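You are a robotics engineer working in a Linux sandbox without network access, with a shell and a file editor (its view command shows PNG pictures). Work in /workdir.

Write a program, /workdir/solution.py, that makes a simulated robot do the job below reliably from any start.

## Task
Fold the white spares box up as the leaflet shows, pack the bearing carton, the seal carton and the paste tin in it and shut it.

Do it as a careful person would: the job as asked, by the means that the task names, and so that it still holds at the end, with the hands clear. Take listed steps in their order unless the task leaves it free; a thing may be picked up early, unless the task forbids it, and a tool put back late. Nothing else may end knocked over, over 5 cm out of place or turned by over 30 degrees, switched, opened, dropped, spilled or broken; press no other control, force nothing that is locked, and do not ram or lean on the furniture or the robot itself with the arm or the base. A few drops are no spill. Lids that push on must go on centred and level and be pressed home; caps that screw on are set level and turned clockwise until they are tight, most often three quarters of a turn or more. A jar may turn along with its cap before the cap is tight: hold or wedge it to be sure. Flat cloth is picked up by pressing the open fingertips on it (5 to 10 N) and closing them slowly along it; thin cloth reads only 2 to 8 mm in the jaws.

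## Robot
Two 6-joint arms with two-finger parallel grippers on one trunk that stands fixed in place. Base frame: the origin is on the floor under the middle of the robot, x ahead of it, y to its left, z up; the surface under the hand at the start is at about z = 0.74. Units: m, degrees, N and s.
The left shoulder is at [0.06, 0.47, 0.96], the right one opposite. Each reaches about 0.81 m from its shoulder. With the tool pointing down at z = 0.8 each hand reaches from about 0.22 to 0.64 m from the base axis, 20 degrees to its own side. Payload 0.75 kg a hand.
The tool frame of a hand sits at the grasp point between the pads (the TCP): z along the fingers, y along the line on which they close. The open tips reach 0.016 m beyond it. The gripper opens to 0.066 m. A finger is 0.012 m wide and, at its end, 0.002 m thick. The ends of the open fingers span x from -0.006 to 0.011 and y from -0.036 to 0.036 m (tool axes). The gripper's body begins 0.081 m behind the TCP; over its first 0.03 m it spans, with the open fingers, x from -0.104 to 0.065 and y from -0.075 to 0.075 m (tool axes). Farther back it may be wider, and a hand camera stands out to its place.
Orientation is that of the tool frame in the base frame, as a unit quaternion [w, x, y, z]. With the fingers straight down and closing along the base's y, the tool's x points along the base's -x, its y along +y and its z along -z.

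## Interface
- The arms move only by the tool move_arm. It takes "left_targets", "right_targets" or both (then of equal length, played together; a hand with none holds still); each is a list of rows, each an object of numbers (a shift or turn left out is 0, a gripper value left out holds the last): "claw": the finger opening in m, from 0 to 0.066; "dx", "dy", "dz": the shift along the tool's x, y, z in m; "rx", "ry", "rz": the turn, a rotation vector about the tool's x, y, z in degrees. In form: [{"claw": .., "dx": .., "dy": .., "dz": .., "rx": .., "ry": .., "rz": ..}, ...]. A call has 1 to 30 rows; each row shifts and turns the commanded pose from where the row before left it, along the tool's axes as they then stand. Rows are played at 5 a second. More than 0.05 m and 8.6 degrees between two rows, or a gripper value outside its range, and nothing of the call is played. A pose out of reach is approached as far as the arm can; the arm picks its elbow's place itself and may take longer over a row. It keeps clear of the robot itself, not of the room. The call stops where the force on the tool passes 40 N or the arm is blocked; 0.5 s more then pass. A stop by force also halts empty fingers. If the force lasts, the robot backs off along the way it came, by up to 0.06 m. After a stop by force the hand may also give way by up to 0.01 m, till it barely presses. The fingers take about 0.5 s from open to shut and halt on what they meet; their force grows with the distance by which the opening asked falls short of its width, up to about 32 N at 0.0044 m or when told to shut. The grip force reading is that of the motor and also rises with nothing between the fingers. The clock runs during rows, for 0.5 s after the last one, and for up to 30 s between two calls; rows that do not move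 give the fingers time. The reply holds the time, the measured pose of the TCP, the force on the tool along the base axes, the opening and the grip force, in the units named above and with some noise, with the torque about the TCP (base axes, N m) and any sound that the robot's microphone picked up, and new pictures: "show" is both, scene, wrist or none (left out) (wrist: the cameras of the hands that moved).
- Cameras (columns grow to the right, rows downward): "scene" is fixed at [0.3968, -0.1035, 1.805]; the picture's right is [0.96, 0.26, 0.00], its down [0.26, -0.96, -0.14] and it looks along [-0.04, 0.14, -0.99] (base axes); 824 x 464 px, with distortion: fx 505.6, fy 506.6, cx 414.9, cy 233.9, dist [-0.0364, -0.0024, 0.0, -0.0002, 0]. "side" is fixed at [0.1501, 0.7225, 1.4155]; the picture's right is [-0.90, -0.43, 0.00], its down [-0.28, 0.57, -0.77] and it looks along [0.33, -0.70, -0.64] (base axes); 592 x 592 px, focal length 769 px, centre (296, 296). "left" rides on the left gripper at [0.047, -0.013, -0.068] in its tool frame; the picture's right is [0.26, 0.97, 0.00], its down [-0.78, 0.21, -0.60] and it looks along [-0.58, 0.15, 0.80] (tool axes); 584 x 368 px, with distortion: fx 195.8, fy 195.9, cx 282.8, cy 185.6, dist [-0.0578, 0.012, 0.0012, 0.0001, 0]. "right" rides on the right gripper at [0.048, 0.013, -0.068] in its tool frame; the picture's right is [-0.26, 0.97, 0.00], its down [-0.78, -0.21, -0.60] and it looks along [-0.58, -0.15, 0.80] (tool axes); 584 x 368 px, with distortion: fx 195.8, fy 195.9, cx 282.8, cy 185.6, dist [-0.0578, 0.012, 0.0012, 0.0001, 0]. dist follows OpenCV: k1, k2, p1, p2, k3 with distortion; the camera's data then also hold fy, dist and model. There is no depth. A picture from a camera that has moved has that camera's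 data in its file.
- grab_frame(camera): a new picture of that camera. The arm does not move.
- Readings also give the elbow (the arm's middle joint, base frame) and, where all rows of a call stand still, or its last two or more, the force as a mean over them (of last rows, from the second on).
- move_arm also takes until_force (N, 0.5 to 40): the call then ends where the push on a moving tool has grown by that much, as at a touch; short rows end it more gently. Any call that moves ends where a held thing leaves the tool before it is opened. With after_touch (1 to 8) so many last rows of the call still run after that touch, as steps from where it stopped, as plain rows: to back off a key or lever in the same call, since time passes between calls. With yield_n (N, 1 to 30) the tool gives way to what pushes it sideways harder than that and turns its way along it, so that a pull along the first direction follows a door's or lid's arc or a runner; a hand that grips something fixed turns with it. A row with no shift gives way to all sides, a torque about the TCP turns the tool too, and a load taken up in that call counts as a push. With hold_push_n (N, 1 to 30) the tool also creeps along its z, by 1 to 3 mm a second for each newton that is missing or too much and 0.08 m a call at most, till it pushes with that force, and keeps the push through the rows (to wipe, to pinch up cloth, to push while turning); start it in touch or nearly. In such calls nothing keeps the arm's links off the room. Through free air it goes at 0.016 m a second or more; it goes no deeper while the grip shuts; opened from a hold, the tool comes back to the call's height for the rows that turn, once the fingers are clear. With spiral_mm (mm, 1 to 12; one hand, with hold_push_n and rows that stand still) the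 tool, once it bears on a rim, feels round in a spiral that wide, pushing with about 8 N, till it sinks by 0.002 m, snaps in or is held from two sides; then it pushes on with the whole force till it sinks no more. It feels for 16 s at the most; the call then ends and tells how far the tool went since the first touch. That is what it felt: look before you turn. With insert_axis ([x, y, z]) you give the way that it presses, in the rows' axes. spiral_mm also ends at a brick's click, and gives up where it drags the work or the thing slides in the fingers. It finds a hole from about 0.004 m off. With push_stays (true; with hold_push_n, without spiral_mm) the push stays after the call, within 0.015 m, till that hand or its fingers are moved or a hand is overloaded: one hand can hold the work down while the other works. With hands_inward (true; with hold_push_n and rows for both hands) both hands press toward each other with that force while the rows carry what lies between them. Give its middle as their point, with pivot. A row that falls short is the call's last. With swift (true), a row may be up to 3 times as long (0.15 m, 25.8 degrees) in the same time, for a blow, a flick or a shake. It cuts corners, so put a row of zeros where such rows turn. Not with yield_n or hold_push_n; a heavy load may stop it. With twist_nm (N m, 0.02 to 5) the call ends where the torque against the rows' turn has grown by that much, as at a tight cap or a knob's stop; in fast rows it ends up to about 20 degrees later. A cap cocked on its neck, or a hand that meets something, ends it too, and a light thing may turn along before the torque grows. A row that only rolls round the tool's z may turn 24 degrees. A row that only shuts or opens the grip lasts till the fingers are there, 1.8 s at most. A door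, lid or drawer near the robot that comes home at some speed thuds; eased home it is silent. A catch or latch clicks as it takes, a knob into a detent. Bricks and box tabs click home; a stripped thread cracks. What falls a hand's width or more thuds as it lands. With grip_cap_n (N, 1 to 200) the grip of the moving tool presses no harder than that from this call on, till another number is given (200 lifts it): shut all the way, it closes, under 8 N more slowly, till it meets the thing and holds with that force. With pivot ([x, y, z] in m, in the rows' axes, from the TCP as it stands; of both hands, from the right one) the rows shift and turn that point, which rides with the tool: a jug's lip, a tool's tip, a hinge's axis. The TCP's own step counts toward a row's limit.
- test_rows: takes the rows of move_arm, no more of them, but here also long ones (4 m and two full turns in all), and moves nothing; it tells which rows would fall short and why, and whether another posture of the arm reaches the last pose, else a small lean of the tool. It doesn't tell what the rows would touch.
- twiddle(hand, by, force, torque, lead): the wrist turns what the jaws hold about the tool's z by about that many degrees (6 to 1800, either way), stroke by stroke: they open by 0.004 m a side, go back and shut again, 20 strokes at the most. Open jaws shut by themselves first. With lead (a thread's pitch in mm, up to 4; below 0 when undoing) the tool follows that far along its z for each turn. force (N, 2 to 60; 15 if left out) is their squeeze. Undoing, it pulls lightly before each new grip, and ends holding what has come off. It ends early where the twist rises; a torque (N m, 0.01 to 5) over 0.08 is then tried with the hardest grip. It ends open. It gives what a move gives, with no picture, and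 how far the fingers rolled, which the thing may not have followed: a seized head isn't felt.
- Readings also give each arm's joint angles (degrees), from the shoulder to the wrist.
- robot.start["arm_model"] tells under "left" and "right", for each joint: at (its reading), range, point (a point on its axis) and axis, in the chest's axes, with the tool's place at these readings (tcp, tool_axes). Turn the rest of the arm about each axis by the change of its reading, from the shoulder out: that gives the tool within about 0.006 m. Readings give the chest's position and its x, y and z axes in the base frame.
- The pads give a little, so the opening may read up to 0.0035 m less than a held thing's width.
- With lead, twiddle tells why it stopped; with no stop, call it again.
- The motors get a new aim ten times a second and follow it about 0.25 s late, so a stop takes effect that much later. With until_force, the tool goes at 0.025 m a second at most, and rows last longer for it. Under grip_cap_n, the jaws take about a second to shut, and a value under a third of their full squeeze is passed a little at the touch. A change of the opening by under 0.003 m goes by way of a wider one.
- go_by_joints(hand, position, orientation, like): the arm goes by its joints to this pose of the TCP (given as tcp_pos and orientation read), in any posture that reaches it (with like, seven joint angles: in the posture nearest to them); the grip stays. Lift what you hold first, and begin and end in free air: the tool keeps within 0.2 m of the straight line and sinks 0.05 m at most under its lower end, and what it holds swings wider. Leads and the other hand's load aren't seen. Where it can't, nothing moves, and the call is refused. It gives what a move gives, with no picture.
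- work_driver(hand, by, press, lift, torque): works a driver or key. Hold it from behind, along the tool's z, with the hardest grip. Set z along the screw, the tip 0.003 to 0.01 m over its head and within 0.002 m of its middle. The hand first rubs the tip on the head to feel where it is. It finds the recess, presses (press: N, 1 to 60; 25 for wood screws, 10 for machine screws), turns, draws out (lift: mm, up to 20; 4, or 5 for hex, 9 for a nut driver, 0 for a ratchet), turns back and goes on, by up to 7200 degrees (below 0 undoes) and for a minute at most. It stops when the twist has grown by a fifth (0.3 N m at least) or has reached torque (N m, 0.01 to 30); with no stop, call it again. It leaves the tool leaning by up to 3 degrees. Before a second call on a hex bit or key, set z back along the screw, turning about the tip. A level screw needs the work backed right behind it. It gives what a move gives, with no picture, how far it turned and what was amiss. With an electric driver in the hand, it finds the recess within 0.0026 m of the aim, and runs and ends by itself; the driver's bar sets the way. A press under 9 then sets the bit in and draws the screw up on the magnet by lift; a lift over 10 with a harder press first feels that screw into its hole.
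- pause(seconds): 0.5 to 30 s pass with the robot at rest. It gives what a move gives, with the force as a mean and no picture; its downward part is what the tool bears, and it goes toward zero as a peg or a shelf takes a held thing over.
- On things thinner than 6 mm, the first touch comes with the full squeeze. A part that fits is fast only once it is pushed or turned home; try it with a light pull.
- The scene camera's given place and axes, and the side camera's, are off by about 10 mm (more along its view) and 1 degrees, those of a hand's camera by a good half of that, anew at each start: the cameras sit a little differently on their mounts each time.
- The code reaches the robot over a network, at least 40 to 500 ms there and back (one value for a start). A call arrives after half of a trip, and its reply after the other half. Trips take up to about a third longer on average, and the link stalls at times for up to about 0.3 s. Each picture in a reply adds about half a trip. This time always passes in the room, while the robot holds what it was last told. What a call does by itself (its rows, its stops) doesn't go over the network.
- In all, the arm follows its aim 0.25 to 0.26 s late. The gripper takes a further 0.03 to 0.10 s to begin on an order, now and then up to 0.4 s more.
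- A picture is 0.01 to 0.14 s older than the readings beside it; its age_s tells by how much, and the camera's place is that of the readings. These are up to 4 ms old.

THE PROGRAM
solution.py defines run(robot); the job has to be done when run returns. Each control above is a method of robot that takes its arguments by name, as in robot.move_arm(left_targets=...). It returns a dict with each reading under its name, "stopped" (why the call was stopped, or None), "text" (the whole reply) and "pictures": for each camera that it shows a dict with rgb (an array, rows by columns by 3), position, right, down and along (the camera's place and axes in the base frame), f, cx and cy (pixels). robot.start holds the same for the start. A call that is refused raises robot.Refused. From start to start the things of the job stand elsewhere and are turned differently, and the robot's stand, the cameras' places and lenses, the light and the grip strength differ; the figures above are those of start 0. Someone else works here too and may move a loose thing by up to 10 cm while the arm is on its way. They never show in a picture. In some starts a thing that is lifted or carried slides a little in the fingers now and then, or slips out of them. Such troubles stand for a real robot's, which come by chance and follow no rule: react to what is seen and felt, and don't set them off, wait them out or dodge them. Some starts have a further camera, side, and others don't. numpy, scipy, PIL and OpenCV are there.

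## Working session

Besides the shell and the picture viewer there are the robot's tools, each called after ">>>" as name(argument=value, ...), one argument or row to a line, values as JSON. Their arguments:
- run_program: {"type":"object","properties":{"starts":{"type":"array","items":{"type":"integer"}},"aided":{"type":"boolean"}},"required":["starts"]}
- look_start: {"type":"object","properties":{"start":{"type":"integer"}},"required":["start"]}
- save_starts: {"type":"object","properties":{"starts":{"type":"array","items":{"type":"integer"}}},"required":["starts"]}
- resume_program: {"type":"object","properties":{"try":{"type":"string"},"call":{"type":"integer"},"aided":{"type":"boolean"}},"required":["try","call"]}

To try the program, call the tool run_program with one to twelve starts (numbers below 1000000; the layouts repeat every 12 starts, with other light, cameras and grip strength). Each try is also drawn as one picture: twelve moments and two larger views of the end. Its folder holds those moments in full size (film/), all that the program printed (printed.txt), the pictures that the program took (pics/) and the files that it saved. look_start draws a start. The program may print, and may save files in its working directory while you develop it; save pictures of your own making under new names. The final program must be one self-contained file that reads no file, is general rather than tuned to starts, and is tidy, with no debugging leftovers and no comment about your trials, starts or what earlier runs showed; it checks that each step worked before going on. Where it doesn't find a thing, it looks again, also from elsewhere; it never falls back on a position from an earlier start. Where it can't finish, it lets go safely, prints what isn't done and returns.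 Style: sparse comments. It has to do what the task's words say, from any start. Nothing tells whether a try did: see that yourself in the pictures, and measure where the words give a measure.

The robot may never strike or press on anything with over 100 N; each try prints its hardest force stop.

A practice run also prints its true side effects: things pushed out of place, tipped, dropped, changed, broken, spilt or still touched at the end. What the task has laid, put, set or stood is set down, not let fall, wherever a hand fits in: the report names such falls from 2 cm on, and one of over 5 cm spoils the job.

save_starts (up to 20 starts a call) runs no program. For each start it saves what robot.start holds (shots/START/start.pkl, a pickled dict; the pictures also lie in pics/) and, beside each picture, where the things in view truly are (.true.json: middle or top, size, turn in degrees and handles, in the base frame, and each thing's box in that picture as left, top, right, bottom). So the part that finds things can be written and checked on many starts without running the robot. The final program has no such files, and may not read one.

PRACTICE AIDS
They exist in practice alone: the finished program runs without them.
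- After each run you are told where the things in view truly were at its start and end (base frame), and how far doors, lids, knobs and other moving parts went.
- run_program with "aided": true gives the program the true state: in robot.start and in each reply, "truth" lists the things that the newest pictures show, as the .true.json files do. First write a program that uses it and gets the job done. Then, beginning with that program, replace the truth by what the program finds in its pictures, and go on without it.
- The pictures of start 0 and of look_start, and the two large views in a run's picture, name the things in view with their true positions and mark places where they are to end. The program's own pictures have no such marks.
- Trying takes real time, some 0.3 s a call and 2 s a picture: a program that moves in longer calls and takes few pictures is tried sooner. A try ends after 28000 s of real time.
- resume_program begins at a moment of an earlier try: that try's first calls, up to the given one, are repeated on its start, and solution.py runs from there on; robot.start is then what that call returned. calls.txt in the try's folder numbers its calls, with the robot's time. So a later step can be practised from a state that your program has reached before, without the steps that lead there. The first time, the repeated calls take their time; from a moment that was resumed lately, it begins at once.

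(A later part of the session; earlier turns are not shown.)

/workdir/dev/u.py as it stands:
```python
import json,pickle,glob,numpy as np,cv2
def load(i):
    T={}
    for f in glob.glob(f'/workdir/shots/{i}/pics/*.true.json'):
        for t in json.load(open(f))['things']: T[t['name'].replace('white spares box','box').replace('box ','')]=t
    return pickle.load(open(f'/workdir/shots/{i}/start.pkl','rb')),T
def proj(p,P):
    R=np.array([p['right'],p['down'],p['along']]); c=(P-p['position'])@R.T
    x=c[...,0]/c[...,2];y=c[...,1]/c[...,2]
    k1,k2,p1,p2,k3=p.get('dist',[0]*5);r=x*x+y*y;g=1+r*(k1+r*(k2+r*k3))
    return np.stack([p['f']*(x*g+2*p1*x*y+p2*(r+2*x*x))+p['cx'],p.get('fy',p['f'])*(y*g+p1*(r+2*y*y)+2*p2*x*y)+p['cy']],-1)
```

```bash
cd /workdir && cat src/f_fold.py src/g_lid.py
```

```text
# ---------------------------------------------------------------- folding

FLAP = {'side': 50.5, 'wing': 41.9, 'tuck': 42.5, 'inner': 51.5}
ALONG = {'side+': (-60, -30, 0, 30, 60), 'side-': (-60, -30, 0, 30, 60), 'wing-': (-10, 15, 40),
         'wing+': (10, -15, -40), 'tuck': (-45, 0, 45), 'inner': (-12, 0, 12)}
SIDES = ('side-', 'side+')
HALF = CARD / MM / 2
LEANS = range(-40, 41, 10)
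UNDER_FRONT = ((114, -.5, -36, 0), (101, 0, -36, 0), (92, 15, -38, 1), (78, 30, -44, 1),
               (58, 42, -48, 2), (40, 56, -48, 2), (36, 70, -48, 3), (38, 82, -48, 4))
OVER_FRONT = (((7, 54), -48, 20, (-4, 0)), ((-3, 72), -50, 32, (-3, 0)), ((-16, 79), -50, 44, (-3, 0)),
              ((-29, 68), -42, 46, (-2, -3)), ((-35, 53), -25, 44, (-2, -4)), ((-36, 38), -8, 41, (-1, -5)),
              ((-32, 23), -4, 35, (0, -7)), ((-24, 12), -2, 27, (0, -7)), ((-7, 11), 0, 8.5, (0, -5)))


def outside(radius, angle):
    """A point on a flap's outer face, in the cross section of its crease."""
    return radius * heading(angle) + HALF * heading(angle - 90)


def moment(angle, rest):
    return .0058 * np.clip(angle - rest, 0, 9 + .4 * angle)


class Section(NamedTuple):
    """A cross section of a crease, and how a hand stands in it. Lengths in mm, outward and up from the crease."""
    hinge: np.ndarray
    along: float
    lean: float
    roll: float

    @property
    def cost(self):
        return .3 * abs(self.lean) + .015 * self.lean ** 2 + .05 * abs(self.along)

    def step(self, point, tilt, opening=0, finger=0, push=(0, 0)):
        """The inner (-1) or outer (1) fingertip at the point, the hand tilted in over the parent panel."""
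        R = self.hinge[:3, :3]
        hand = rot('y', -np.radians(tilt)) @ rot('x', np.radians(self.lean)) @ axes(-UP, [self.roll, 0, 0])
        at = carry(self.hinge, np.array([point[0], self.along, point[1]]) * MM)
        return corner(R @ hand, opening * MM, finger * self.roll, at)._replace(push=R @ [push[0], 0, push[1]])


def span(length, foot, tilt, angle):
    """The opening at which the outer finger meets a flap while the inner one stands `foot` inside the crease."""
    inner = np.array([-foot, HALF + 2 * heading(tilt)[1]])
    if angle - tilt > 85:
        return (HALF - inner @ heading(angle - 90)) / heading(angle - tilt)[1]
    return (outside(length, angle) - inner) @ heading(tilt - 5)


def pinch_path(length, rest, top, goal, foot):
    """Where the inner finger stands, and the tilts, openings and angles of a flap that is pinched and tilted up."""
    first = -3.2 if rest < 35 else 5
    foot = min(foot, 62 - span(length, 0, first, rest))
    tilts = np.linspace(first, top, 5)
    across = length * heading(rest - first)[1] + foot * (heading(tilts)[1] - heading(first)[1])
    angles = tilts + np.degrees(np.arcsin(np.minimum(across / length, .93)))
    last = goal if rest > 55 else min(goal, top + 84) if rest > 25 else angles[-1]
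    return foot, [(t, span(length, foot, t, a), a) for t, a in zip(np.r_[tilts, top], np.r_[angles, last])]


def stroke_steps(section, length, rest, goal, tilt):
    """The outer finger's pad hooks a flap's edge and takes it up; then its tip lays it over."""
    def at(angle, back=(0, 0)):
        bite = min(np.interp(angle, [100, 150], [14, 9]), outside(length, angle)[1] - 1)
        point = outside(length - 1.5, angle) - bite * heading(max(angle, 85 + tilt)) + back
        extra = np.interp(angle, [135, 160], [0, .35])
        force = (.85 * moment(angle, rest) + extra) / ((length - bite * (angle > 90)) * MM)
        push = force * (heading(angle + 90) if angle > 90 else heading(180) / heading(angle)[1])
        return section.step(point, tilt, np.interp(angle, [80, 150], [66, 16]), 1, push)

    return [at(rest, (7, 25)), at(rest, (7, 0))] + [at(a) for a in np.linspace(rest, goal, 13)]


class Folder(Watcher):
    def hinge(self, name):
        H = on_table(self.place) @ crease(name)
        return H @ pose(p=[-.00325, 0, 0]) if name == 'inner' else H

    def rest(self, name):
        return bend(self.angles, name)

    def sections(self, name, alongs=None):
        return [Section(self.hinge(name), *way) for way in product(alongs or ALONG[name], LEANS, (1, -1))]

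    def pinch(self, name, goal=172):
        """One finger holds the blank down beside the crease, the other takes the flap up by its edge."""
        length, rest, plans = FLAP[name.strip('+-')], self.rest(name), []
        firm = self.firm = rest < 3.5 or (rest < 11 and not self.firm)
        for top in (40, 33, 26) if rest > 55 else (33, 26) if firm else (47, 40, 33, 26):
            foot, path = pinch_path(length, rest, top, goal, 8 if firm else 44)
            plans += [Plan(s.cost - top, [s.step((-foot, HALF), t, o, -1) for t, o, _ in path], (s, foot, path))
                      for s in self.sections(name)]
        plan, _ = self.choose(name, plans, self.card(family(name)))
        arm, (section, foot, path) = plan.arm, plan.detail
        self.trace(name, arm, section[1:], foot, path[-1])

        def at(tilt, opening, up=-1, force=17, inward=0, out=0):
            return section.step((out - foot, HALF + up), tilt, opening, -1, (-inward, -force))

        def nip(tilt, opening, squeeze=8 if rest < 25 else 5):
            return at(tilt, opening, force=force, inward=4).opened((opening - squeeze) * MM)

        first, width, _ = path[0]
        wide, force, out = min(66, width + 4), 17, 4 * (rest > 8)
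        self.travel(arm, at(first, wide, 12 + length * heading(rest)[1], 0, out=out))
        self.peek(arm)
        self.move(arm, [at(first, wide, 2, 0, out=out), at(first, wide, force=0), at(first, wide)], pace=.005)
        self.move(arm, [nip(first, width).pressing(17)] * 4 + [nip(first, width)] * 2,
                  grip_cap_n=12 if firm else 5.5 if rest < 25 else 7)
        self.trace(name, arm)
        for k in range(4):
            (t0, o0, a0), (t1, o1, _) = path[k:k + 2]
            force -= np.clip(norm(arm.force) - 28, 0, 3)
            n = int(max((t1 - t0) / (1 if firm else 2), (o0 - o1) / 2)) + 1
            self.move(arm, [nip(t, o) for t, o in np.linspace((t0, o0), (t1, o1), n + 1)[1:]],
                      grip_cap_n=12 if firm else 5.5 if a0 < 35 else 7)
            self.trace(name, arm)
        top, last, _ = path[-1]
        if last + 3 < arm.opening / MM < span(length, foot, top, top + 52):
            self.move(arm, [nip(top, o, 2.5) for o in np.arange(last, arm.opening / MM, 3.05)[::-1]], grip_cap_n=200)
            self.trace(name, arm)
        force = 9 - np.clip(norm(arm.force) - 27, 0, 6)
        self.move(arm, [arm.step._replace(push=.65 * arm.step.push)] * 2)
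        back = [at(t, min(66, o + 2), 0, force, force / 3 - 2) for t, o, _ in path[4:0:-1]] + [at(first, 66, 4, 0)]
        self.glide(arm, back[:1], pace=.008)
        self.glide(arm, back[1:], pace=.008, grip_cap_n=200)
        self.angles[name] = min(90, 2 * rest + 10)

    def stroke(self, name):
        """Lays a side over, so far that it springs back to upright, while the other hand holds the floor."""
        length, rest = FLAP['side'], self.rest(name)
        goal = 162 if rest < 75 else 166
        plans = [Plan(s.cost + abs(tilt), stroke_steps(s, length, rest, goal, tilt))
                 for s in self.sections(name) for tilt in (0, -12)]
        away = -np.sign(PANELS[name][1][0])
        spots = [(away * x, y, .1 * x) for x in (0, 40) for y in (-60, 0, 60)]
        plan, hold = self.choose(name, plans, self.card(family(name)), spots, self.card(**{name: 150}))
        arm, steps = plan.arm, plan.steps
        self.trace(name, arm, goal)
        self.press(hold, 16)
        self.travel(arm, steps[0])
        self.peek(arm)
        self.glide(arm, steps[1:3], pace=.005)
        self.glide(arm, steps[3:], pace=.004)
        self.trace(name, arm)
        for _ in range(4):
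            short = arm.tip[2, 3] - arm.step.pose[2, 3]
            if short < .001 or norm(arm.force) > 31:
                break
            self.move(arm, [arm.step._replace(push=arm.step.push - min(5, 1 + short / MM) * UP)])
            self.trace(name, arm)
        self.move(arm, [s.pressing(0) for s in steps[:6:-1] + [steps[7].raised(.04)]], pace=.01)
        self.angles.update(zip(family(name), (86, -36, -36)))
        self.park(arm)
        self.release(hold.arm)

    def fold_ear(self, name):
        """Grips an ear from above and turns it about its crease while the other hand holds the blank."""
        side, rest = PANELS[name][0], self.rest(name)

        def at(angle, azimuth, lean, roll):
            ear = folded(self.place, {side: self.rest(side), name: angle})[name] @ crease(name)
            R = aim(azimuth, lean, 0) @ aim(azimuth, 0, 0).T @ axes(-UP, roll * ear[:3, 2])
            return Step(pose(R, ear[:3, 3] + .05 * ear[:3, 0] + .009 * UP), 0.)

        ways = [(*lean, roll) for lean in [(0, 0)] + list(product((-50, 50), (4, 8, 12))) for roll in (1, -1)]
        plans = [Plan(3 * way[1] - goal, [at(a, *way) for a in np.linspace(rest, goal, 13)], (way, goal))
                 for way, goal in product(ways, np.minimum([169, 168, 167], rest + np.array([250, 120, 75])))]
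        end = -np.sign(PANELS[name][1][1])
        spots = [(x, end * y, .1 * y) for x in (-40, 0, 40)
                 for y in (45, 110)[:1 if self.rest('front') > 8 and end > 0 else 2]]
        if self.rest('front') < 8:
            spots += [(x, y, 25) for x in (-65, 0, 50) for y in (110, 165)]
        plan, hold = self.choose(name, plans, self.card(), spots)
        arm, steps, (way, goal) = plan.arm, plan.steps, plan.detail
        self.trace(name, arm, way, goal)
        self.press(hold, 14)
        self.travel(arm, steps[0].opened(.04))
        self.settle(arm, .002, 2)
        self.glide(arm, [steps[0]] * 3)
        self.move(arm, steps[1:])
        self.trace(name, arm)
        self.move(arm, steps[-1:] * 8 + [at(a, *way) for a in np.linspace(goal, min(.6 * goal, 91), 7)])
        self.glide(arm, [arm.step.opened(.035)] * 3)
        self.move(arm, [arm.step.raised(.045)])
        self.angles[name] = .56 * goal
        self.park(arm)
        self.release(hold.arm)

    def roll_front(self):
        """Raises the front wall from below, rolls the inner wall over the ears and nips it till its tabs click."""
        def steps(s):
            under = [s.step(radius * heading(angle) + [HALF, 0], tilt, push=force * heading(angle + 90))
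                     for radius, angle, tilt, force in UNDER_FRONT]
            over = [s.step(point, tilt, opening, -1, push) for point, tilt, opening, push in OVER_FRONT]
            return [s.step((116, 30), -36)] + under + over

        presses, plans = self.presses(), []
        for s in self.sections('front', (-35, -25, 25, 35)) if presses else ():
            way = steps(s)
            gaps = apart(balls(self.left, way[-1].pose, way[-1].claw)[1], np.array([p.balls for p in presses])).min(1)
            costs = [p.cost for p in presses] + 1000 * np.maximum(0, .035 - gaps) + 1000 * (gaps < .012)
            if s.roll > 0 and costs.min() < 1000:
                plans.append(Plan(s.cost + costs.min(), way, presses[np.argmin(costs)]))
        swept = self.card(front=90, top=45, inner=45)
        spots = [(x, y, .4 * abs(x - 30) - .3 * y) for x in (-30, 0, 15, 30, 45) for y in (-50, -40, -30, -20)]
        plan, hold = self.choose('front wall', plans, self.card(family('front')), spots, swept, [self.left])
        arm, self.clicks, self.presses_since_rolling = plan.arm, 0, 0
        self.trace('front', arm, 0)
        self.press(hold, 17)
        self.travel(arm, plan.steps[0])
        self.peek(arm)
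        for k in range(1, 18, 4):
            self.glide(arm, plan.steps[k:k + 4])
            self.trace('front', arm, full=True)
        self.grip(arm, .0085)
        self.release(hold.arm)
        self.press_top(plan.detail, arm)
        self.move(arm, [arm.step.raised(.06)])
        self.angles.update(dict(front=89.5, top=85, inner=94) if self.clicks else dict(front=55, top=30, inner=65))

    def presses(self):
        B, plans = on_table(self.place), []
        for along, lean, tilt, roll in product((-.07, -.055, .055, .07), range(-45, 46, 5), (0, 9, 17), (90, -90)):
            R = B[:3, :3] @ rot('x', np.radians(tilt)) @ aim(0, lean, roll)
            steps = [Step(pose(R, carry(B, [along, .079, z])), 0.) for z in (.055, .095)]
            plans.append(Plan(.3 * abs(lean) + .8 * tilt, steps))
        return self.rank(self.right, plans, self.card(front=90, top=90, inner=90))

    def press_top(self, plan, nipper=None):
        """Presses on the top of the front wall, which sinks its tabs into their slots."""
        B, arm = on_table(self.place), plan.arm
        y = carry(inv(B), nipper.tip[:3, 3])[1] + nipper.opening / 2 - .0065 if nipper else .0775
        step = plan.steps[0].shifted((y - .079) * B[:3, 1])
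        self.trace('top', arm, y * 1000)
        self.travel(arm, step.raised(.03).shifted(-.1 * B[:3, 1]))
        self.move(arm, [step.raised(.03), step.raised(.01)])
        self.settle(arm)
        self.trace('top', arm, full=True)
        for force in (0, 8, 14, 19, 23, 26, 29, 32):
            if norm(arm.force) < 32:
                self.move(arm, [step.pressing(force)] * 2, pace=.004)
            self.trace('top', arm, full=True)
            for claw in (.013, .007) if nipper and force > 20 and self.clicks < 2 else ():
                self.grip(nipper, claw)
            if self.clicks > 1 or arm.tip[2, 3] < step.pose[2, 3] - .005:
                break
        if nipper:
            self.move(nipper, [nipper.step.pressing(0).opened(.03)] * 3)
        while norm(arm.force) < 29 and force < 34 and arm.tip[2, 3] > step.pose[2, 3] - .005:
            force += 3
            self.move(arm, [step.pressing(force)] * 3)
            self.trace('top', arm, full=True)
        self.release(arm)
        self.move(arm, [arm.step.shifted(-.1 * B[:3, 1])])

    def lock_front(self):
        if self.rest('front') < 84:
            return self.roll_front()
        plan, _ = self.choose('front wall', self.presses(), self.card())
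        self.travel(plan.arm, plan.steps[1])
        self.peek(plan.arm)
        self.press_top(plan)
        self.presses_since_rolling += 1

    def slide(self, place):
        """Takes the blank to another place by a side that stands up."""
        motions = [blend(on_table(self.place), on_table(place), s) @ inv(on_table(self.place))
                   for s in np.linspace(0, 1, 7)]
        plans = []
        for name in SIDES:
            rest = self.rest(name)
            for s in self.sections(name) if rest > 26 else ():
                step = s.step(36 * heading(rest + .1 * (90 - rest)), max(-47, .8 * (rest - 90)))
                plans.append(Plan(s.cost - rest, [step._replace(pose=M @ step.pose) for M in motions],
                                  min(45, rest) * MM))
        plan, _ = self.choose('box', plans, [])
        arm, first, last, wide = plan.arm, plan.steps[0], plan.steps[-1], plan.detail
        self.trace('slide', arm, place * [1000, 1000, 57.3])
        self.travel(arm, first.opened(wide).shifted(-.035 * first.pose[:3, 2]))
        self.peek(arm)
        self.track(arm, [first.opened(wide)], pace=.009)
        self.glide(arm, [first, first, first.raised(.002)])
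        self.move(arm, [s.raised(.002) for s in plan.steps], pace=.006, degrees=2)
        self.settle(arm, .002, 2)
        self.trace('slide', arm)
        self.move(arm, [last] + [last.opened(wide)] * 3 + [last.opened(wide).shifted(-.04 * last.pose[:3, 2])])
        self.place = place


# ---------------------------------------------------------------- the lid

FLOOR_SPOTS = [(x, y, .2 * abs(x) + .3 * y) for x in (-20, 0, 20) for y in (-10, 5, 20, 35)]
UNDER_BACK = ((66, 19, 1), (53, 18, 2), (45, 24, 3), (39, 45, 3), (36, 70, 3), (38, 88, 5))
BEHIND_LID = ((130, 41, 72, 50, 0, 0, 0), (45, 41, 72, 50, 0, 0, 0), (12, 41, 72, 50, 0, 3, 0),
              (0, 41, 72, 50, 0, 6, 0), (0, 41, 72, 52, 35, 6, 0), (0, 40, 90, 52, 90, 6, 0),
              (0, 40, 90, 31, 90, 5, 0), (3, 40, 90, 31, 90, 0, 0), (2, 40, 90, 23, 90, 4, 2),
              (1, 40, 90, 17, 90, 5, 5), (0, 40, 90, 13, 90, 4, 10))
BEFORE_TUCK = ((15, 40, 0), (2, 40, 0), (20, 45, 0), (20, 80, 0), (4, 72, 0), (-13, 57, 4))


def on_lid(back, lid, radius):
    return 51.5 * heading(back) + outside(radius, back + lid)


class Closer(Folder):
    def lid_slope(self):
        return self.rest('back') + self.rest('lid')

    def lift_lid(self):
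        """Turns the lid up by a wing, so that it springs back to well above the table."""
        def at(angle):
            return folded(self.place, {'lid': angle})['lid']

        plans, rest = [], self.lid_slope()
        for m, lean, roll in product((1, -1), (30, 38, 46), (1, -1)):
            inward = np.radians(self.rest('wing+' if m > 0 else 'wing-') - 87)
            grip = pose(rot('x', np.radians(lean)) @ rot('y', -m * inward) @ axes(-UP, [roll, 0, 0]),
                        [m * (.084 - .025 * inward), -.21, .026])
            plans.append(Plan(0, [Step(at(a) @ grip, 0.) for a in np.linspace(rest, 64, 7)]
                              + [Step(at(32) @ grip, 0.)]))
        plan, hold = self.choose('lid', plans, self.card(), FLOOR_SPOTS, self.card(lid=64), [self.right])
        arm, steps = plan.arm, plan.steps
        self.trace('lid', arm, 0)
        self.press(hold, 18)
        self.travel(arm, steps[0].opened(.04))
        self.glide(arm, [steps[0]] * 3)
        self.move(arm, steps[:7], pace=.006)
        self.trace('lid', arm, full=True)
        self.move(arm, steps[5:3:-1] + steps[7:], pace=.006)
        self.glide(arm, [arm.step.opened(.03)] * 3)
        self.move(arm, [arm.step.shifted(-.05 * arm.step.pose[:3, 2])])
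        self.angles['lid'] = 25
        self.park(arm)
        self.release(hold.arm)

    def raise_back(self):
        """Gets under the lid, stands it up, and goes on down to the back wall and raises that."""
        def steps(s):
            first = self.lid_slope()
            under = min(50, (on_lid(0, first, 152.5)[1] - 4) / heading(65)[1]) * heading(65)
            edge = [on_lid(.12 * (a - first), a - .12 * (a - first), 152.5) - under for a in np.linspace(first, 65, 4)]
            lid = [(point, 0, 0) for point in [edge[0] + [55, 0]] + edge + [on_lid(9, 68, 70)]]
            wall = [(radius * heading(angle) + [HALF, 0], force, angle) for radius, angle, force in UNDER_BACK]
            return [s.step(point, -48, push=f * heading(a + 90)) for point, f, a in lid + wall]

        plans = [Plan(s.cost, steps(s), s) for s in self.sections('back', (0,))]
        plan, hold = self.choose('back wall', plans, self.card(family('back')), FLOOR_SPOTS, self.card(back=88, lid=27),
                                 [self.right])
        arm, steps = plan.arm, plan.steps
        self.trace('lid', arm, plan.detail[1:])
        self.press(hold, 18)
        self.travel(arm, steps[0])
        self.move(arm, steps[1:6], pace=.006)
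        self.trace('lid', arm, full=True)
        for step in steps[6:]:
            self.track(arm, [step])
            self.trace('lid', arm, full=True)
        self.move(arm, [plan.detail.step((out, 38), -48) for out in (5, 60, 170)], pace=.008)
        self.angles.update(back=40, lid=37)
        self.park(arm)
        self.release(hold.arm)

    def shut(self):
        """One hand backs the front wall, then steers the tuck in; the other takes the back wall and the lid over."""
        def over(finger):
            B, steps = on_table(self.place), []
            for back, z, azimuth, lean, roll, push, down in BEHIND_LID:
                R = B[:3, :3] @ aim(azimuth, lean, 90 * (finger - 1) - roll)
                step = corner(R, .062, finger, carry(B, np.array([0, -83 - back, z]) * MM), B[:3, 1])
                steps.append(step._replace(push=push * B[:3, 1] - down * UP))
            return steps

        def steer(s):
            return [s.step((out, z), -40, push=(-push, 0)) for out, z, push in BEFORE_TUCK]

        plan, _ = self.choose('lid', [Plan(0, over(m)) for m in (1, -1)], self.card(family('back')))
        stop, _ = self.choose('front wall', [Plan(s.cost, steer(s)) for s in self.sections('front', (0,))], self.card())
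        self.trace('lid', plan.arm, 0)
        self.travel(stop.arm, stop.steps[0].raised(.03))
        self.peek(stop.arm)
        self.move(stop.arm, stop.steps[:1])
        self.move(stop.arm, stop.steps[1:2], pace=.004)
        arm = plan.arm
        self.travel(arm, plan.steps[0])
        self.move(arm, plan.steps[1:2])
        for part in (plan.steps[2:4], plan.steps[4:6], plan.steps[6:8]):
            self.track(arm, part)
            self.trace('lid', arm, full=True)
        self.move(stop.arm, stop.steps[2:5], pace=.005)
        self.trace('lid', stop.arm, full=True)
        self.track(stop.arm, stop.steps[5:], pace=.003)
        self.trace('lid', stop.arm, full=True)
        for step in plan.steps[8:10]:
            self.track(arm, [step])
            self.trace('lid', arm, full=True)
        self.move(stop.arm, stop.steps[3:4])
        self.trace('lid', stop.arm, full=True)
        self.glide(arm, plan.steps[10:], pace=.005)
        self.trace('lid', arm, full=True)
        self.release(arm)
        self.move(arm, [arm.step.shifted(on_table(self.place)[:3, :3] @ [0, -.06, .06])])
        self.angles.update(back=89, lid=92, tuck=88)
```

```bash
cd /workdir && cat dev/h.py; cat dev/ov.py; cat dev/hist.py; cat dev/dry.py
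```

```text
"""dev harness: loads src, counts calls, checkpoints, records pictures with truth"""
import glob,pickle,os,time,sys,traceback
os.environ.setdefault('OMP_NUM_THREADS','1');os.environ.setdefault('OPENBLAS_NUM_THREADS','1')
for _f in sorted(glob.glob(os.environ.get('SRC','/workdir/src')+'/*.py')): exec(compile(open(_f).read(),_f,'exec'))
cv2.setNumThreads(1)
np.set_printoptions(precision=1,suppress=True,linewidth=170)
LIVE=os.path.basename(os.path.dirname(os.getcwd()))=='runs'
if LIVE: OUT=sys.stdout;sys.stdout=open('log.txt','w',buffering=1)
OPT=dict(cheat=True,full=False,until=9)
class Spy:
    def __init__(s,r): s.r=r;s.start=r.start;s.Refused=r.Refused;s.n=0;s.truth={};s.t=0;s.fresh=set();s.bad=0;s.keep=False
    def __getattr__(s,k):
        f=getattr(s.r,k)
        def g(**a):
            s.n+=1;r=f(**a);s.t=r.get('t',s.t)
            if r.get('truth') and not s.keep: s.fresh=set()
            for t in r.get('truth') or []:
                n=t['name'].replace('white spares box','box').replace('box ','');s.truth[n]=t;s.fresh.add(n)
            for l in r['text'].split('\n'):
                if not l.startswith(('t:','left_','right_','chest','taken','stops so')) and 'allow a turn' not in l: print('\n   [%d] %s'%(s.n,l[:160].replace('; the commanded pose is now the measured one','')))
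            s.bad+='out of reach' in r['text']
            assert s.bad<12
            return r
        return g
NAMES={'right side':'side-','left side':'side+','right front ear':'front ear-','left front ear':'front ear+','right back ear':'back ear-','left back ear':'back ear+','front wall':'front','wall top':'top','inner wall':'inner','back wall':'back','lid':'lid','right lid wing':'wing-','left lid wing':'wing+','lid flap':'tuck'}
SHORT=dict(zip(NAMES.values(),'Sn Sf Efn Eff Ebn Ebf F T I B L Wn Wf K'.split()))
def raw_place(job):
    T=job.robot.truth;b=T['box'];x0=np.r_[b['centre'][:2],np.radians(b['yaw']%360-180)]
    ks=[k for k in('right side','left side','front wall','back wall') if k in job.robot.fresh]
    P=[crease(NAMES[k])[:3,3] for k in ks];Q=[T[k]['pivot'] for k in ks]
    if 'box' in job.robot.fresh or len(ks)<2: P.append([0,0,0]);Q.append(b['centre'])
    P,Q=np.array(P),np.array(Q)
    return least_squares(lambda x:np.r_[(carry(on_table(x),P)-Q)[:,:2].ravel(),(x[2]-x0[2])*.06],x0).x
def true_state(job):
    if 'box' not in job.robot.truth or 'off' not in job.__dict__: return None,None
    B=job.off@on_table(raw_place(job))
    return np.r_[B[:2,3],np.arctan2(B[1,0],B[0,0])],{v:job.robot.truth[k]['now'] for k,v in NAMES.items() if k in job.robot.truth}
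def angles_text(A,was={},by=1.5): return ' '.join('%s%.0f'%(v,A[k]) for k,v in SHORT.items() if k in A and abs(A[k]-was.get(k,0))>by)
def ints(m): return ','.join('%d'%v for v in np.round(np.ravel(np.array(m,float))))
def _trace(j,name,arm,*more,full=False):
    if j.rehearsing: return
    if name=='gap':
        if more[0]<.003: print('!GAP%s%d'%(arm.hand[0],more[0]*1e3),end=' ')
        return
    if arm is None:
        text,score,*place=more;s=''
        if place:
            s=ints(place[0]*[1e3,1e3,57.3]);t=j.robot.truth.get(text)
            if t and 'off' in j.__dict__: s+=' err '+ints(np.r_[(place[0][:2]-carry(j.off,t['centre'])[:2])*1e3,0 if 'tin' in text else (np.degrees(place[0][2])-t['yaw']+90)%180-90])
        print(('\n%d '%j.robot.n if name!='cal' else '')+'%s %.2f %s;'%(text,score,s),end=' ');return
    if more: print('\n%d'%j.robot.n,name,arm.hand[0].upper(),*[ints(m) for m in more],end=': ');j.seen=dict(j.angles);return
    e=on_table(j.place)[:3,:3].T@(arm.tip-arm.step.pose)[:3,3]*1e3
    if full and OPT['full']: j.look('side' if 'side' in j.cameras else 'scene')
    place,A=true_state(j);s=''
    if A is not None:
        if full: s=angles_text(A,j.seen,2)+(' b'+ints((place-j.place)*[1e3,1e3,57.3]) if norm((place-j.place)*[1,1,.1])>.004 else '');j.seen=A
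        elif name in A: s='%.0f'%(A[name]+(A.get('top',0) if name=='inner' else 0))
    print('%s o%.0f e%s F%.0f |'%(s,arm.opening*1e3,ints(e),norm(arm.force)),end=' ')
Job.trace=_trace
_note=Job.note
def note(j,r): j.reply=r;return _note(j,r)
Job.note=note
_pinit=Picture.__init__
def pinit(s,data): _pinit(s,data);s.data={k:v for k,v in data.items() if k!='rgb'}
Picture.__init__=pinit
_place=Picture.place
def pplace(s,*a): s.placed=a;return _place(s,*a)
Picture.place=pplace
def pack_picture(p): return dict(p.data,png=cv2.imencode('.png',p.rgb,[cv2.IMWRITE_PNG_COMPRESSION,1])[1],placed=p.__dict__.get('placed',(p.pose,(.0005,.0005),[])))
def unpack_picture(d):
    p=Picture(dict(d,rgb=cv2.imdecode(d['png'],1)))
    if 'placed' in d: p.hand=None if d['placed'][1][0]<.001 else 1;return p.place(*d['placed'])
    p.pose=d['pose'];p.hand=d['hand'];p.balls=d.get('balls')
    if p.hand is None: return p.place(p.pose,(.0005,.0005),p.balls)
    own=np.c_[balls(Arm('left'),*p.hand)[1],RADII][:FINGERS]
    return p.place(p.pose,(.006,.002),np.r_[p.balls,own])
def record(j,kind,pictures,parts):
    place,A=true_state(j)
    if LIVE:
        os.makedirs('rec',exist_ok=True)
        pickle.dump(dict(kind=kind,pictures=[pack_picture(p) for p in pictures],parts=parts,place=j.place,angles=dict(j.angles),true_place=place,true_angles=A,
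            tilt=j.robot.truth.get('box',{}).get('tilt'),items=j.items,phase=j.phase),open('rec/%04d_%s.pk'%(j.robot.n,kind),'wb'))
    return place,A
_measure,_stayed,_locate,_anchor=Job.measure,Job.stayed,Job.locate,Job.anchor
def _m(j,pictures,part):
    parts=(part,)
    place,A=record(j,'loc',pictures,parts);p0,A0=j.place,dict(j.angles);r=1,99
    if OPT['cheat'] is True: j.place,j.angles=place,A
    else: r=_measure(j,pictures,part)
    print('=>',ints(j.place*[1e3,1e3,57.3]),angles_text(j.angles,A0,2.5),'%.2f/%d'%r,end=' ')
    if place is not None and OPT['cheat'] is not True:
        d=(j.place-place)*[1e3,1e3,57.3];fresh=[v for k,v in NAMES.items() if k in j.robot.fresh and v!='top']
        e={n:bend(j.angles,n)-bend(A,n) for n in fresh};t=' '.join('%s%.0f'%(SHORT[n],bend(A,n)) for n in fresh if abs(e[n])>(3.5 if n in parts else 6))
        if np.abs(d).max()>2.5 or t: print('  !!TRUE',ints(d),t,end=' ')
        if OPT['cheat']=='rescue' and (np.abs(d).max()>8 or any(abs(e.get(n,0))>15 for n in parts[:1])): print('RESCUED',end=' ');j.place,j.angles=place,A
    if j.robot.truth.get('box',{}).get('tilt'): print('TILT',j.robot.truth['box']['tilt'],end=' ')
    return r
def stayed(j,picture):
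    place,A=record(j,'peek',[picture],())
    true=place is None or norm((place-j.place)*[1,1,.15])<.005
    if OPT['cheat'] is True: return true
    r=_stayed(j,picture)
    if r!=true and place is not None: print('!!PEEK',r,ints((place-j.place)*[1e3,1e3,57.3]),end=' ')
    return r
_spot=Job.spot
def spot(j,item,picture,middle,reach):
    if reach<.5: record(j,'item',[picture],(item.name,middle,reach))
    return _spot(j,item,picture,middle,reach)
Job.spot=spot
def locate(j,*a,**k): j.robot.fresh=set();j.robot.keep=True;_locate(j,*a,**k);j.robot.keep=False;save(j)
def anchor(j):
    _anchor(j)
    if 'box' in j.robot.truth: j.look('scene');j.off=on_table(j.place)@inv(on_table(raw_place(j)))
Job.measure,Job.stayed,Job.locate,Job.anchor=_m,stayed,locate,anchor
def key(r): return '%.2f_%s'%(r['t'],'_'.join('%.4f'%v for v in list(r['left_tcp_pos'])+list(r['right_tcp_pos'])))
def save(j):
    if not LIVE: return
    os.makedirs('ck',exist_ok=True);f=os.path.abspath('ck/%04d.ck'%j.robot.n)
    pickle.dump(({k:v for k,v in j.__dict__.items() if k not in('robot','reply')},j.robot.n,j.robot.truth),open(f,'wb'))
    print(key(j.reply),f,file=open('/workdir/dev/index.txt','a'));print('(ck %d)'%j.robot.n,end=' ')
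PHASES='survey fold_sides fold_ears fold_front fold_lid pack_all close'.split()
def begin(robot):
    j=Job(Spy(robot));j.phase=0;j.cameras=list(robot.start.get('pictures') or [])
    if robot.start['t']>1:
        num=lambda k:np.array(k.split('_'),float)*[.003,1,1,1,1,1,1];me='_'+os.getcwd().split('_')[-1]+'/'
        f=min((norm(num(k)-num(key(robot.start))),f) for k,f in map(str.split,open('/workdir/dev/index.txt')) if me in f and OPT.get('run','') in f)[1]
        d,j.robot.n,j.robot.truth=pickle.load(open(f,'rb'));j.__dict__.update(d);j.note(robot.start);print('resumed',f)
        j.robot.fresh=set(j.robot.truth)
        for i in j.items: i.__dict__.setdefault("carried",False)
    return j
def inject(j,plan):
    """own fault injection: plan = {method: {nth call: shift of the believed place | share of the way at which to let go}}"""
    for fn,at in plan.items():
        def wrap_(fn=fn,at=at,old=getattr(Job,fn),n=[0]):
            def g(j,*a,**k):
                if j.rehearsing: return old(j,*a,**k)
                n[0]+=1
                if n[0] in at and fn!='ferry': print('\n!INJECT',fn,at[n[0]]);j.place=j.place+np.array(at[n[0]])*[1e-3,1e-3,.01745]
                elif n[0] in at:
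                    def move(arm,steps,**o):
                        del j.move;c=int(len(steps)*at[n[0]]);j.move(arm,steps[:c],**o);print('\n!INJECT drop',ints(arm.tip[:3,3]*1e3))
                        j.grip(arm,WIDE);j.grip(arm,0.);raise Stopped('injected')
                    j.move=move
                return old(j,*a,**k)
            setattr(Job,fn,g)
        wrap_()
def main(robot,**opt):
    OPT.update(opt);j=begin(robot);t0=time.time()
    if LIVE: inject(j,OPT.get('faults',{}).get(int(os.getcwd().split('start')[-1]),{}))
    try:
        for j.phase in range(j.phase,min(len(PHASES),OPT['until']+1)):
            print('\n## %s t=%d'%(PHASES[j.phase],j.robot.t),end=' ');getattr(j,PHASES[j.phase])()
            if j.phase==0: j.phase=1;j.look('scene');save(j)
        end='DONE'
    except (Failed,robot.Refused) as e: end='FAILED %s: %s'%(PHASES[j.phase],e);j.leave()
    except Exception as e: traceback.print_exc(file=sys.stdout);end='CRASH %r'%e
    A=true_state(j)[1]
    end+=' n=%d t=%d real=%d cpu=%d %s'%(j.robot.n,j.robot.t,time.time()-t0,time.process_time(),angles_text(A or j.angles))
    print('\n'+end)
    if LIVE: print(end,file=OUT)
    return j
def load_job(path):
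    f=sorted(glob.glob('/workdir/runs/%s*/ck/*%s.ck'%tuple((path+'/').split('/')[:2])))[-1]
    j=Job.__new__(Job);d,n,tr=pickle.load(open(f,'rb'));j.__dict__.update(d);j.tr=tr;return j
_learn=learn
def learn(arm,picture,points,along,views,fv):
    before=arm.tip;n=len(views);_learn(arm,picture,points,along,views,fv)
    off=norm((before-arm.step.pose)[:3,3])
    if OPT.get('cal') or off>.02: print('\n  !VIEW' if off>.02 else '\n  view',arm.hand,'plan',ints(arm.step.pose[:3,3]*1e3),'at',ints(before[:3,3]*1e3),'now',ints(arm.tip[:3,3]*1e3),'q',ints(np.degrees(arm.q)),'cmd',ints(np.degrees(inverse(arm.hand,arm.command))),n,len(views),end=' ')
"""overlay: ov.py rec... -> my/a.png"""
from h import *
def rec(name):
    f=sorted(glob.glob('/workdir/runs/%s*/rec/*%s_*.pk'%tuple(name.split('/'))))[0] if not name.endswith('.pk') else name
    r=pickle.load(open(f,'rb'));r['pictures']=[unpack_picture(p) for p in r['pictures']]
    d=os.path.dirname(os.path.dirname(os.path.abspath(f)));table=pickle.load(open(sorted(glob.glob(d+'/ck/*.ck'))[0],'rb'))[0]['table']
    for p in r['pictures']: p.tell_card(table,r['place'])
    if r['kind']=='loc': r['part']='lid' if 'lid' in r['parts'] else (*r['parts'],'floor')[0]
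    return r
def draw(p,states,k=2,crop=True):
    im=cv2.resize(p.rgb[...,::-1],None,fx=k,fy=k,interpolation=cv2.INTER_CUBIC);U=[]
    for (place,angles),col in zip(states,[(0,0,255),(0,200,0),(255,0,0)]):
        F=folded(place,angles)
        for n,(*_,o) in PANELS.items():
            o=np.c_[np.array(o)*MM,np.full(len(o),CARD)]
            for a,b in zip(o,np.roll(o,1,0)):
                uv=p.project(carry(F[n],np.linspace(a,b,int(norm(a-b)/.006)+2)));U.append(uv)
                if not os.environ.get('RAW'):
                    for u in uv: cv2.circle(im,tuple(np.int32(((u+.5)*k-.5)*8).tolist()),6,col,-1,cv2.LINE_AA,3)
    if p.hand is None and crop:
        c=np.concatenate(U);c=((c.min(0)+c.max(0))/2*k).astype(int);w,h=int(90*k),int(140*k)
        im=np.pad(im,((h,h),(w,w),(0,0)))[c[1]:c[1]+2*h,c[0]:c[0]+2*w]
    return im
def sheet(ims,cols,out='/workdir/my/a.png'):
    rows=[ims[i:i+cols] for i in range(0,len(ims),cols)]
    rows=[np.hstack([np.pad(i,((0,max(x.shape[0] for x in r)-i.shape[0]),(0,0),(0,0))) for i in r]) for r in rows]
    cv2.imwrite(out,np.vstack([np.pad(r,((0,0),(0,max(x.shape[1] for x in rows)-r.shape[1]),(0,0))) for r in rows]))
if __name__=='__main__':
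    ims=[];k=float(os.environ.get('K',1.5))
    for n in sys.argv[1:]:
        r=rec(n);ims+=[draw(p,[(r['true_place'],r['true_angles'])],k*(1.31 if p.hand is None else 1)) for p in r['pictures']]
    sheet(ims,int(os.environ.get('C',2)))
from h import *
for d in sorted(glob.glob('/workdir/runs/%s*'%sys.argv[1])):
    last=None;s=''
    for f in sorted(glob.glob(d+'/ck/*.ck')):
        t=pickle.load(open(f,'rb'))[2].get(sys.argv[2])
        if not t: continue
        v='%.0f'%t['now'] if 'now' in t else ints(np.array(t['centre'])*1e3)
        if v!=last and abs(float(v.split(',')[0]))>20: s+=' %s:%s'%(f[-7:-3].lstrip('0'),v)
        last=v
    print(d[-2:],s)
"""dry run on a kinematic stub"""
import sys,json,glob
sys.path.insert(0,'/workdir/dev')
from h import *
import h
from u import load
class Fake:
    Refused=RuntimeError
    def __init__(s,i):
        s.s,s.things=load(i)
        s.T={h:forward(h,parked(h)) for h in SIDE};s.q={h:parked(h) for h in SIDE};s.c={h:WIDE for h in SIDE};s.t=0;s.start=s.reply()
    def reply(s):
        r=dict(t=s.t,text='t:',stopped=None,pictures=s.s['pictures'])
        for h in SIDE:
            q=s.q[h];d=np.degrees(q);d[[0,3,5]]*=-SIDE[h]
            r.update({h+'_orientation':[1,0,0,0],h+'_joint angles':np.insert(d,2,0),h+'_tcp_pos':forward(h,q)[:3,3],h+'_opening':max(s.c[h],J[0].wanted.size[1] if J and J[0].wanted else 0),h+'_contact_force':[0,0,0],h+'_moment':[0,0,0],h+'_gripper_force':0})
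        return r
    def follow(s,h):
        c=inverse(h,s.T[h]);m,w=drag(c);s.q[h]=np.clip(s.q[h],c+m-w,c+m+w)
        if (np.any(c<LOW-.04) or np.any(c>HIGH+.04)) and s.t>s.__dict__.get('lt',-9)+5: s.lt=s.t;print('LIMIT',h,np.degrees(c),[f.name for f in traceback.extract_stack()][4:-3])
    def move_arm(s,**k):
        for h in SIDE:
            for w in k.get(h+'_targets',[]):
                s.T[h]=s.T[h]@pose(turn(np.radians([w.get(a,0) for a in('rx','ry','rz')])),[w.get(a,0) for a in('dx','dy','dz')]);s.c[h]=w.get('claw',s.c[h]);s.t+=.2;s.follow(h)
        s.t+=.8
        return s.reply()
    def go_by_joints(s,hand,position,orientation,like):
        s.T[hand]=pose(Rotation.from_quat(np.roll(orientation,-1)).as_matrix(),position);s.follow(hand);s.t+=1.5;return s.reply()
    def grab_frame(s,camera): return s.reply()
    def pause(s,seconds): return s.reply()
J=[]
def fake(fn,f):
    old=getattr(Job,fn)
    def g(j,*a): old(j,*a);f(j,*a)
    setattr(Job,fn,g)
Job.measure=lambda j,p,parts:print('=>',ints(j.place*[1e3,1e3,57.3]),end=' ') or (1,99);Job.stayed=lambda j,p:True
_t=Job.trace;Job.trace=lambda j,n,a,*m,**k:_t(j,n,a,*m) if m else None
def cal(j,arm):
    J[:]=[j];arm.ready=True;p=Picture(j.robot.r.s['pictures'][arm.hand]);s=j.robot.r.s
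    arm.mount=inv(pose(Rotation.from_quat(np.roll(s[arm.hand+'_orientation'],-1)).as_matrix(),s[arm.hand+'_tcp_pos'])@TIP)@p.given
Job.calibrate=cal
def spot(j,item,*a):
    if item.place is None:
        t=j.robot.r.things.get(item.name) or next(load(k)[1][item.name] for k in range(N%12,36,12) if item.name in load(k)[1]);item.place=np.r_[t['centre'][:2],np.radians(t['yaw'])]
    item.packed=j.in_box(item.place);return True
Job.spot=spot
fake('pinch',lambda j,n,*g:j.angles.update({n:{10:14,38:30,70:70}.get(j.angles[n],95)}))
fake('stroke',lambda j,n:j.angles.update({n:88,**{e:-38 for e in family(n)[1:]}}))
fake('fold_ear',lambda j,n:j.angles.update({n:93}))
fake('roll_front',lambda j:(j.angles.update(front=90,top=90,inner=90),setattr(j,'clicks',2)))
fake('shut',lambda j:j.angles.update(back=90,lid=90))
fake('slide',lambda j,p:setattr(j,'place',p))
N=int(sys.argv[1].split('start')[1].split('/')[0]);j0=load_job(sys.argv[1])
def begin(robot):
    j=Job(Spy(robot));j.__dict__.update(j0.__dict__);J[:]=[j];j.note(robot.start)
    if 'benches' not in j.__dict__:
        from cal4 import pic
        p=pic('/workdir/runs/044_start%d/pics/003_scene.png'%N);p.pose=j.scene_pose;Job.spot=Packer.spot;j.take_stock(p);Job.spot=spot
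        j.benches=min(BENCHES, key=lambda benches: norm(benches['sides'][0][:2] - j.place[:2]))
    return j
h.begin=begin
main(Fake(N%12))
```

```bash
cd /workdir && dev/py dev/hist.py 056 leaflet | cut -c1-400; echo; head -c 3500 runs/056_start104/log.txt; echo; grep -n -E '^(11[5-9][0-9]|12[0-3][0-9])|\[11[89]' runs/056_start104/log.txt | cut -c1-400
```

```text
04  62:504,-549,873 892:506,-551,873 1205:583,-584,873
16  118:504,-549,873 146:467,-580,873 192:445,-583,873 239:447,-587,873 719:447,-588,873 740:450,-590,873 840:452,-592,873 860:462,-599,873 883:463,-600,873
19  60:644,-479,873
28  59:504,-549,873 930:507,-551,873
31  62:644,-479,873
40  58:504,-549,873 211:507,-553,873 898:509,-555,873
43  60:644,-479,873
52  58:504,-549,873 855:508,-552,873
55  60:644,-479,873
64  58:504,-549,873


## survey t=0 
11 bearing carton 0.88 476,-2,234; 
11 seal carton 0.93 527,-64,-8; 
11 paste tin 0.93 389,-38,0; r 7 0.90 0,0,0; 
61 bearing carton 0.88 464,10,234 err 0,-2,0; 
61 seal carton 0.93 515,-50,-6 err 0,-2,0; 
61 paste tin 0.93 378,-26,0 err 0,0,0; (ck 62) 
## fold_sides t=98 
65 bearing carton 0.84 464,9,234 err 0,-3,0; 
65 bearing carton R 464,9,234 624,-294,504 24: 
69 bearing carton 0.75 464,10,234 err 0,-2,0;  o33 e-1,1,2 F5 |  o33 e1,-1,0 F9 | 
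84 bearing carton 0.91 626,-297,144 err 0,-3,1; => 388,-274,-34  0.90/328 (ck 90) 
93 seal carton 0.91 516,-52,-6 err 1,-4,0; 
93 seal carton R 516,-52,-6 640,-198,-6 40: 
97 seal carton 0.84 516,-52,-8 err 1,-4,-2;  o44 e0,2,0 F6 |  o44 e1,0,1 F12 | 
109 seal carton 0.92 640,-200,-6 err -1,-3,0; => 388,-274,-34  0.90/332 (ck 115) 
118 paste tin 0.92 378,-28,0 err 0,-2,0; 
118 paste tin R 378,-28,0 624,-118,300 32: 
122 paste tin 0.87 378,-27,0 err 0,-2,0;  o42 e1,1,0 F5 |  o42 e2,2,1 F17 | 
   [133] right hand out of reach, approached as far as the arm can: row 1 (row 1: the arm can't take that pose from this posture; short by 0.0 m and 3.0 degrees)

137 paste tin 0.91 624,-118,0 err -3,-4,0; => 388,-274,-34  0.90/327 (ck 143) 
143 side- R 0,0,1 8 33,55,42: 0 o55 e-5,0,0 F22 | 10 o55 e-2,0,0 F24 | 20 o54 e-1,0,0 F24 | 29 o54 e0,1,-1 F23 | 38 o53 e1,3,-1 F33 | 
   [155] stopped in row 2 (right hand): the force on the tool passed its limit at 40 N (the readings are from after the stop)

156 TROUBLE no side is up (an arm was stopped in row 2 (right hand): the force on the tool passed its limit at 40 N) 0.00 ; => 395,-274,-34 Sn14 0.88/102 (ck 166) 
166 side- R 0,0,1 14 47,51,78: 15 o56 e-3,-1,0 F21 | 30 o55 e-2,0,0 F24 | 44 o53 e-1,1,-1 F25 | 58 o51 e0,2,-1 F29 | 72 o49 e1,4,0 F34 | => 399,-277,-34 Sn33 0.85/67 (ck 186) 
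186 slide R 390,-170,-20:  o2 e1,1,1 F16 | => 388,-167,-20  0.85/35 (ck 203) l 7 0.85 0,0,0; r 7 0.85 0,0,0; 
273 side+ R 0,0,-1 8 33,55,42: 0 o59 e2,-1,0 F27 | 10 o59 e0,-1,0 F23 | 21 o58 e-1,-1,1 F23 | 31 o57 e0,-1,1 F19 | 13 o49 e-1,-1,-1 F19 | => 382,-166,-20 Sf13 0.85/98 (ck 295) 
295 side+ R 162: 149 o16 e-3,0,9 F30 | 160 o17 e-7,0,1 F21 | => 379,-167,-22 Sf82 0.78/89 (ck 321) 
321 side+ R 166: 161 o16 e-6,-2,4 F26 | 162 o16 e-6,-2,3 F28 | 162 o16 e-6,-1,3 F36 | => 378,-167,-22 Sf91 Eff-39 0.73/87 (ck 348) 
348 side- L 162: 149 o16 e0,3,7 F32 | => 380,-168,-24 Sn78 0.68/76   !!TRUE 0,-1,0 Efn-22 Ebn-22 (ck 370) 
370 side- L 166: 158 o16 e1,4,4 F29 | 158 o15 e1,4,4 F33 | => 381,-169,-24 Efn-33 0.74/118 (ck 394) 
## fold_ears t=705 => 381,-169,-24  0.74/30 (ck 400) 
400 front ear+ R 50,4,1 79: 71 o2 e-4,5,7 F14 | => 378,-169,-25 Eff35 0.74/26 (ck 427) 
427 front ear+ R 0,0,-1 169: 166 o2 e-1,0,1 F9 | => 380,-168,-24  0.75/28 (ck 452) => 380,-168,-24  0.75/32 (ck 458) 
458 front ear- R 0,0,-1 169: 166 o2 e4,0,0 F11 | => 380,-168,-24 Efn91 0.77/25 (ck 483) => 380,-168,-24  0.77/31 (ck 489) 
489 back ear+ R 0,0,1 169: 166 o2 e-4,2,0 F11 | => 378,-167,-24 Ebf90 0.78/36 (ck 516) => 379,-167,-24  0.78/36 (ck 522) 
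522 back ear- R 0,0,-1 86: 85 o2 e2,2,0 F8 | => 377,-164,-24 Ebn45 0.77/32 (ck 548) 
548 back ear- R 0,0,1 169: 167 o2 e2,1,0 F8 | => 375,-163,-23 Ebn91 0.78/31 (ck 575) 
## fold_front t=1112 
575 inner R 12,-10,-1 8 26,57,34: 1 o60 e0,1,0 F16 | 8 o59 e-1,-3,-1 F25 | 16 o59 e-1,-4,-1 F26 | 24 o58 e-1,-5,0 F24 | 32 o58 e-1,-5,0 F25 | => 371,-170,-23 I0 0.78/89 (ck 601) 
601 inner R 12,0,-1 8 26,57,34: 4 o60 e0,1,0 F22 | 11 o60 e-1,-2,0 F26 | 20 o60 e-1,-3,0
81:1152 paste tin 0.88 411,-164,0 err 0,-3,0; => 419,-125,-11  0.77/268   !!TRUE 0,-1,-1 B37 L35 (ck 1159) 
82:1162 seal carton 0.92 281,-536,264 err -5,-1,0; 
83:1162 seal carton R 281,-536,264 388,-100,-11 16: 
84:1166 seal carton 0.60 287,-540,222 err 1,-4,-42; 
85:1166 TROUBLE the seal carton is not packed (the seal carton is not where it was) 0.00 ; => 419,-125,-11  0.76/276   !!TRUE 0,-1,-1 B37 L35 Wf94 (ck 1176) 
86:1179 seal carton 0.92 282,-536,264 err -4,0,0; 
87:1179 seal carton R 282,-536,264 388,-100,-11 16: 
88:1183 seal carton 0.76 285,-535,260 err -1,1,-4;  o44 e-1,-1,-1 F5 | 
89:   [1189] right hand out of reach, approached as far as the arm can: row 18 (row 18: the arm would meet the robot's body; short by 0.007 m and 1.0 degrees)
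91:   [1190] right hand out of reach, approached as far as the arm can: row 1 (row 1: the arm would meet the robot's body; short by 0.011 m and 1.0 degrees)
93:   [1193] stopped in row 4 (right hand): the force on the tool passed its limit at 47 N (the readings are from after the stop)
95:1194 TROUBLE the seal carton is not packed (an arm was stopped in row 4 (right hand): the force on the tool passed its limit at 47 N) 0.00 ; => 419,-125,-11  0.76/279   !!TRUE 0,-2,0 B37 L35 Wf94 (ck 1205) 
96:1208 seal carton 0.93 489,-420,317 err -2,-2,0; 
97:1208 seal carton R 489,-420,317 388,-100,-11 16: 
98:1213 seal carton 0.78 489,-418,317 err -2,-1,0;  o44 e-1,0,1 F7 |  o44 e0,3,2 F12 | 
99:1230 seal carton 0.83 391,-100,351 err 3,-2,1; => 419,-126,-11  0.78/273   !!TRUE 0,-2,-1 B36 L35 Wf94 (ck 1237) 
```

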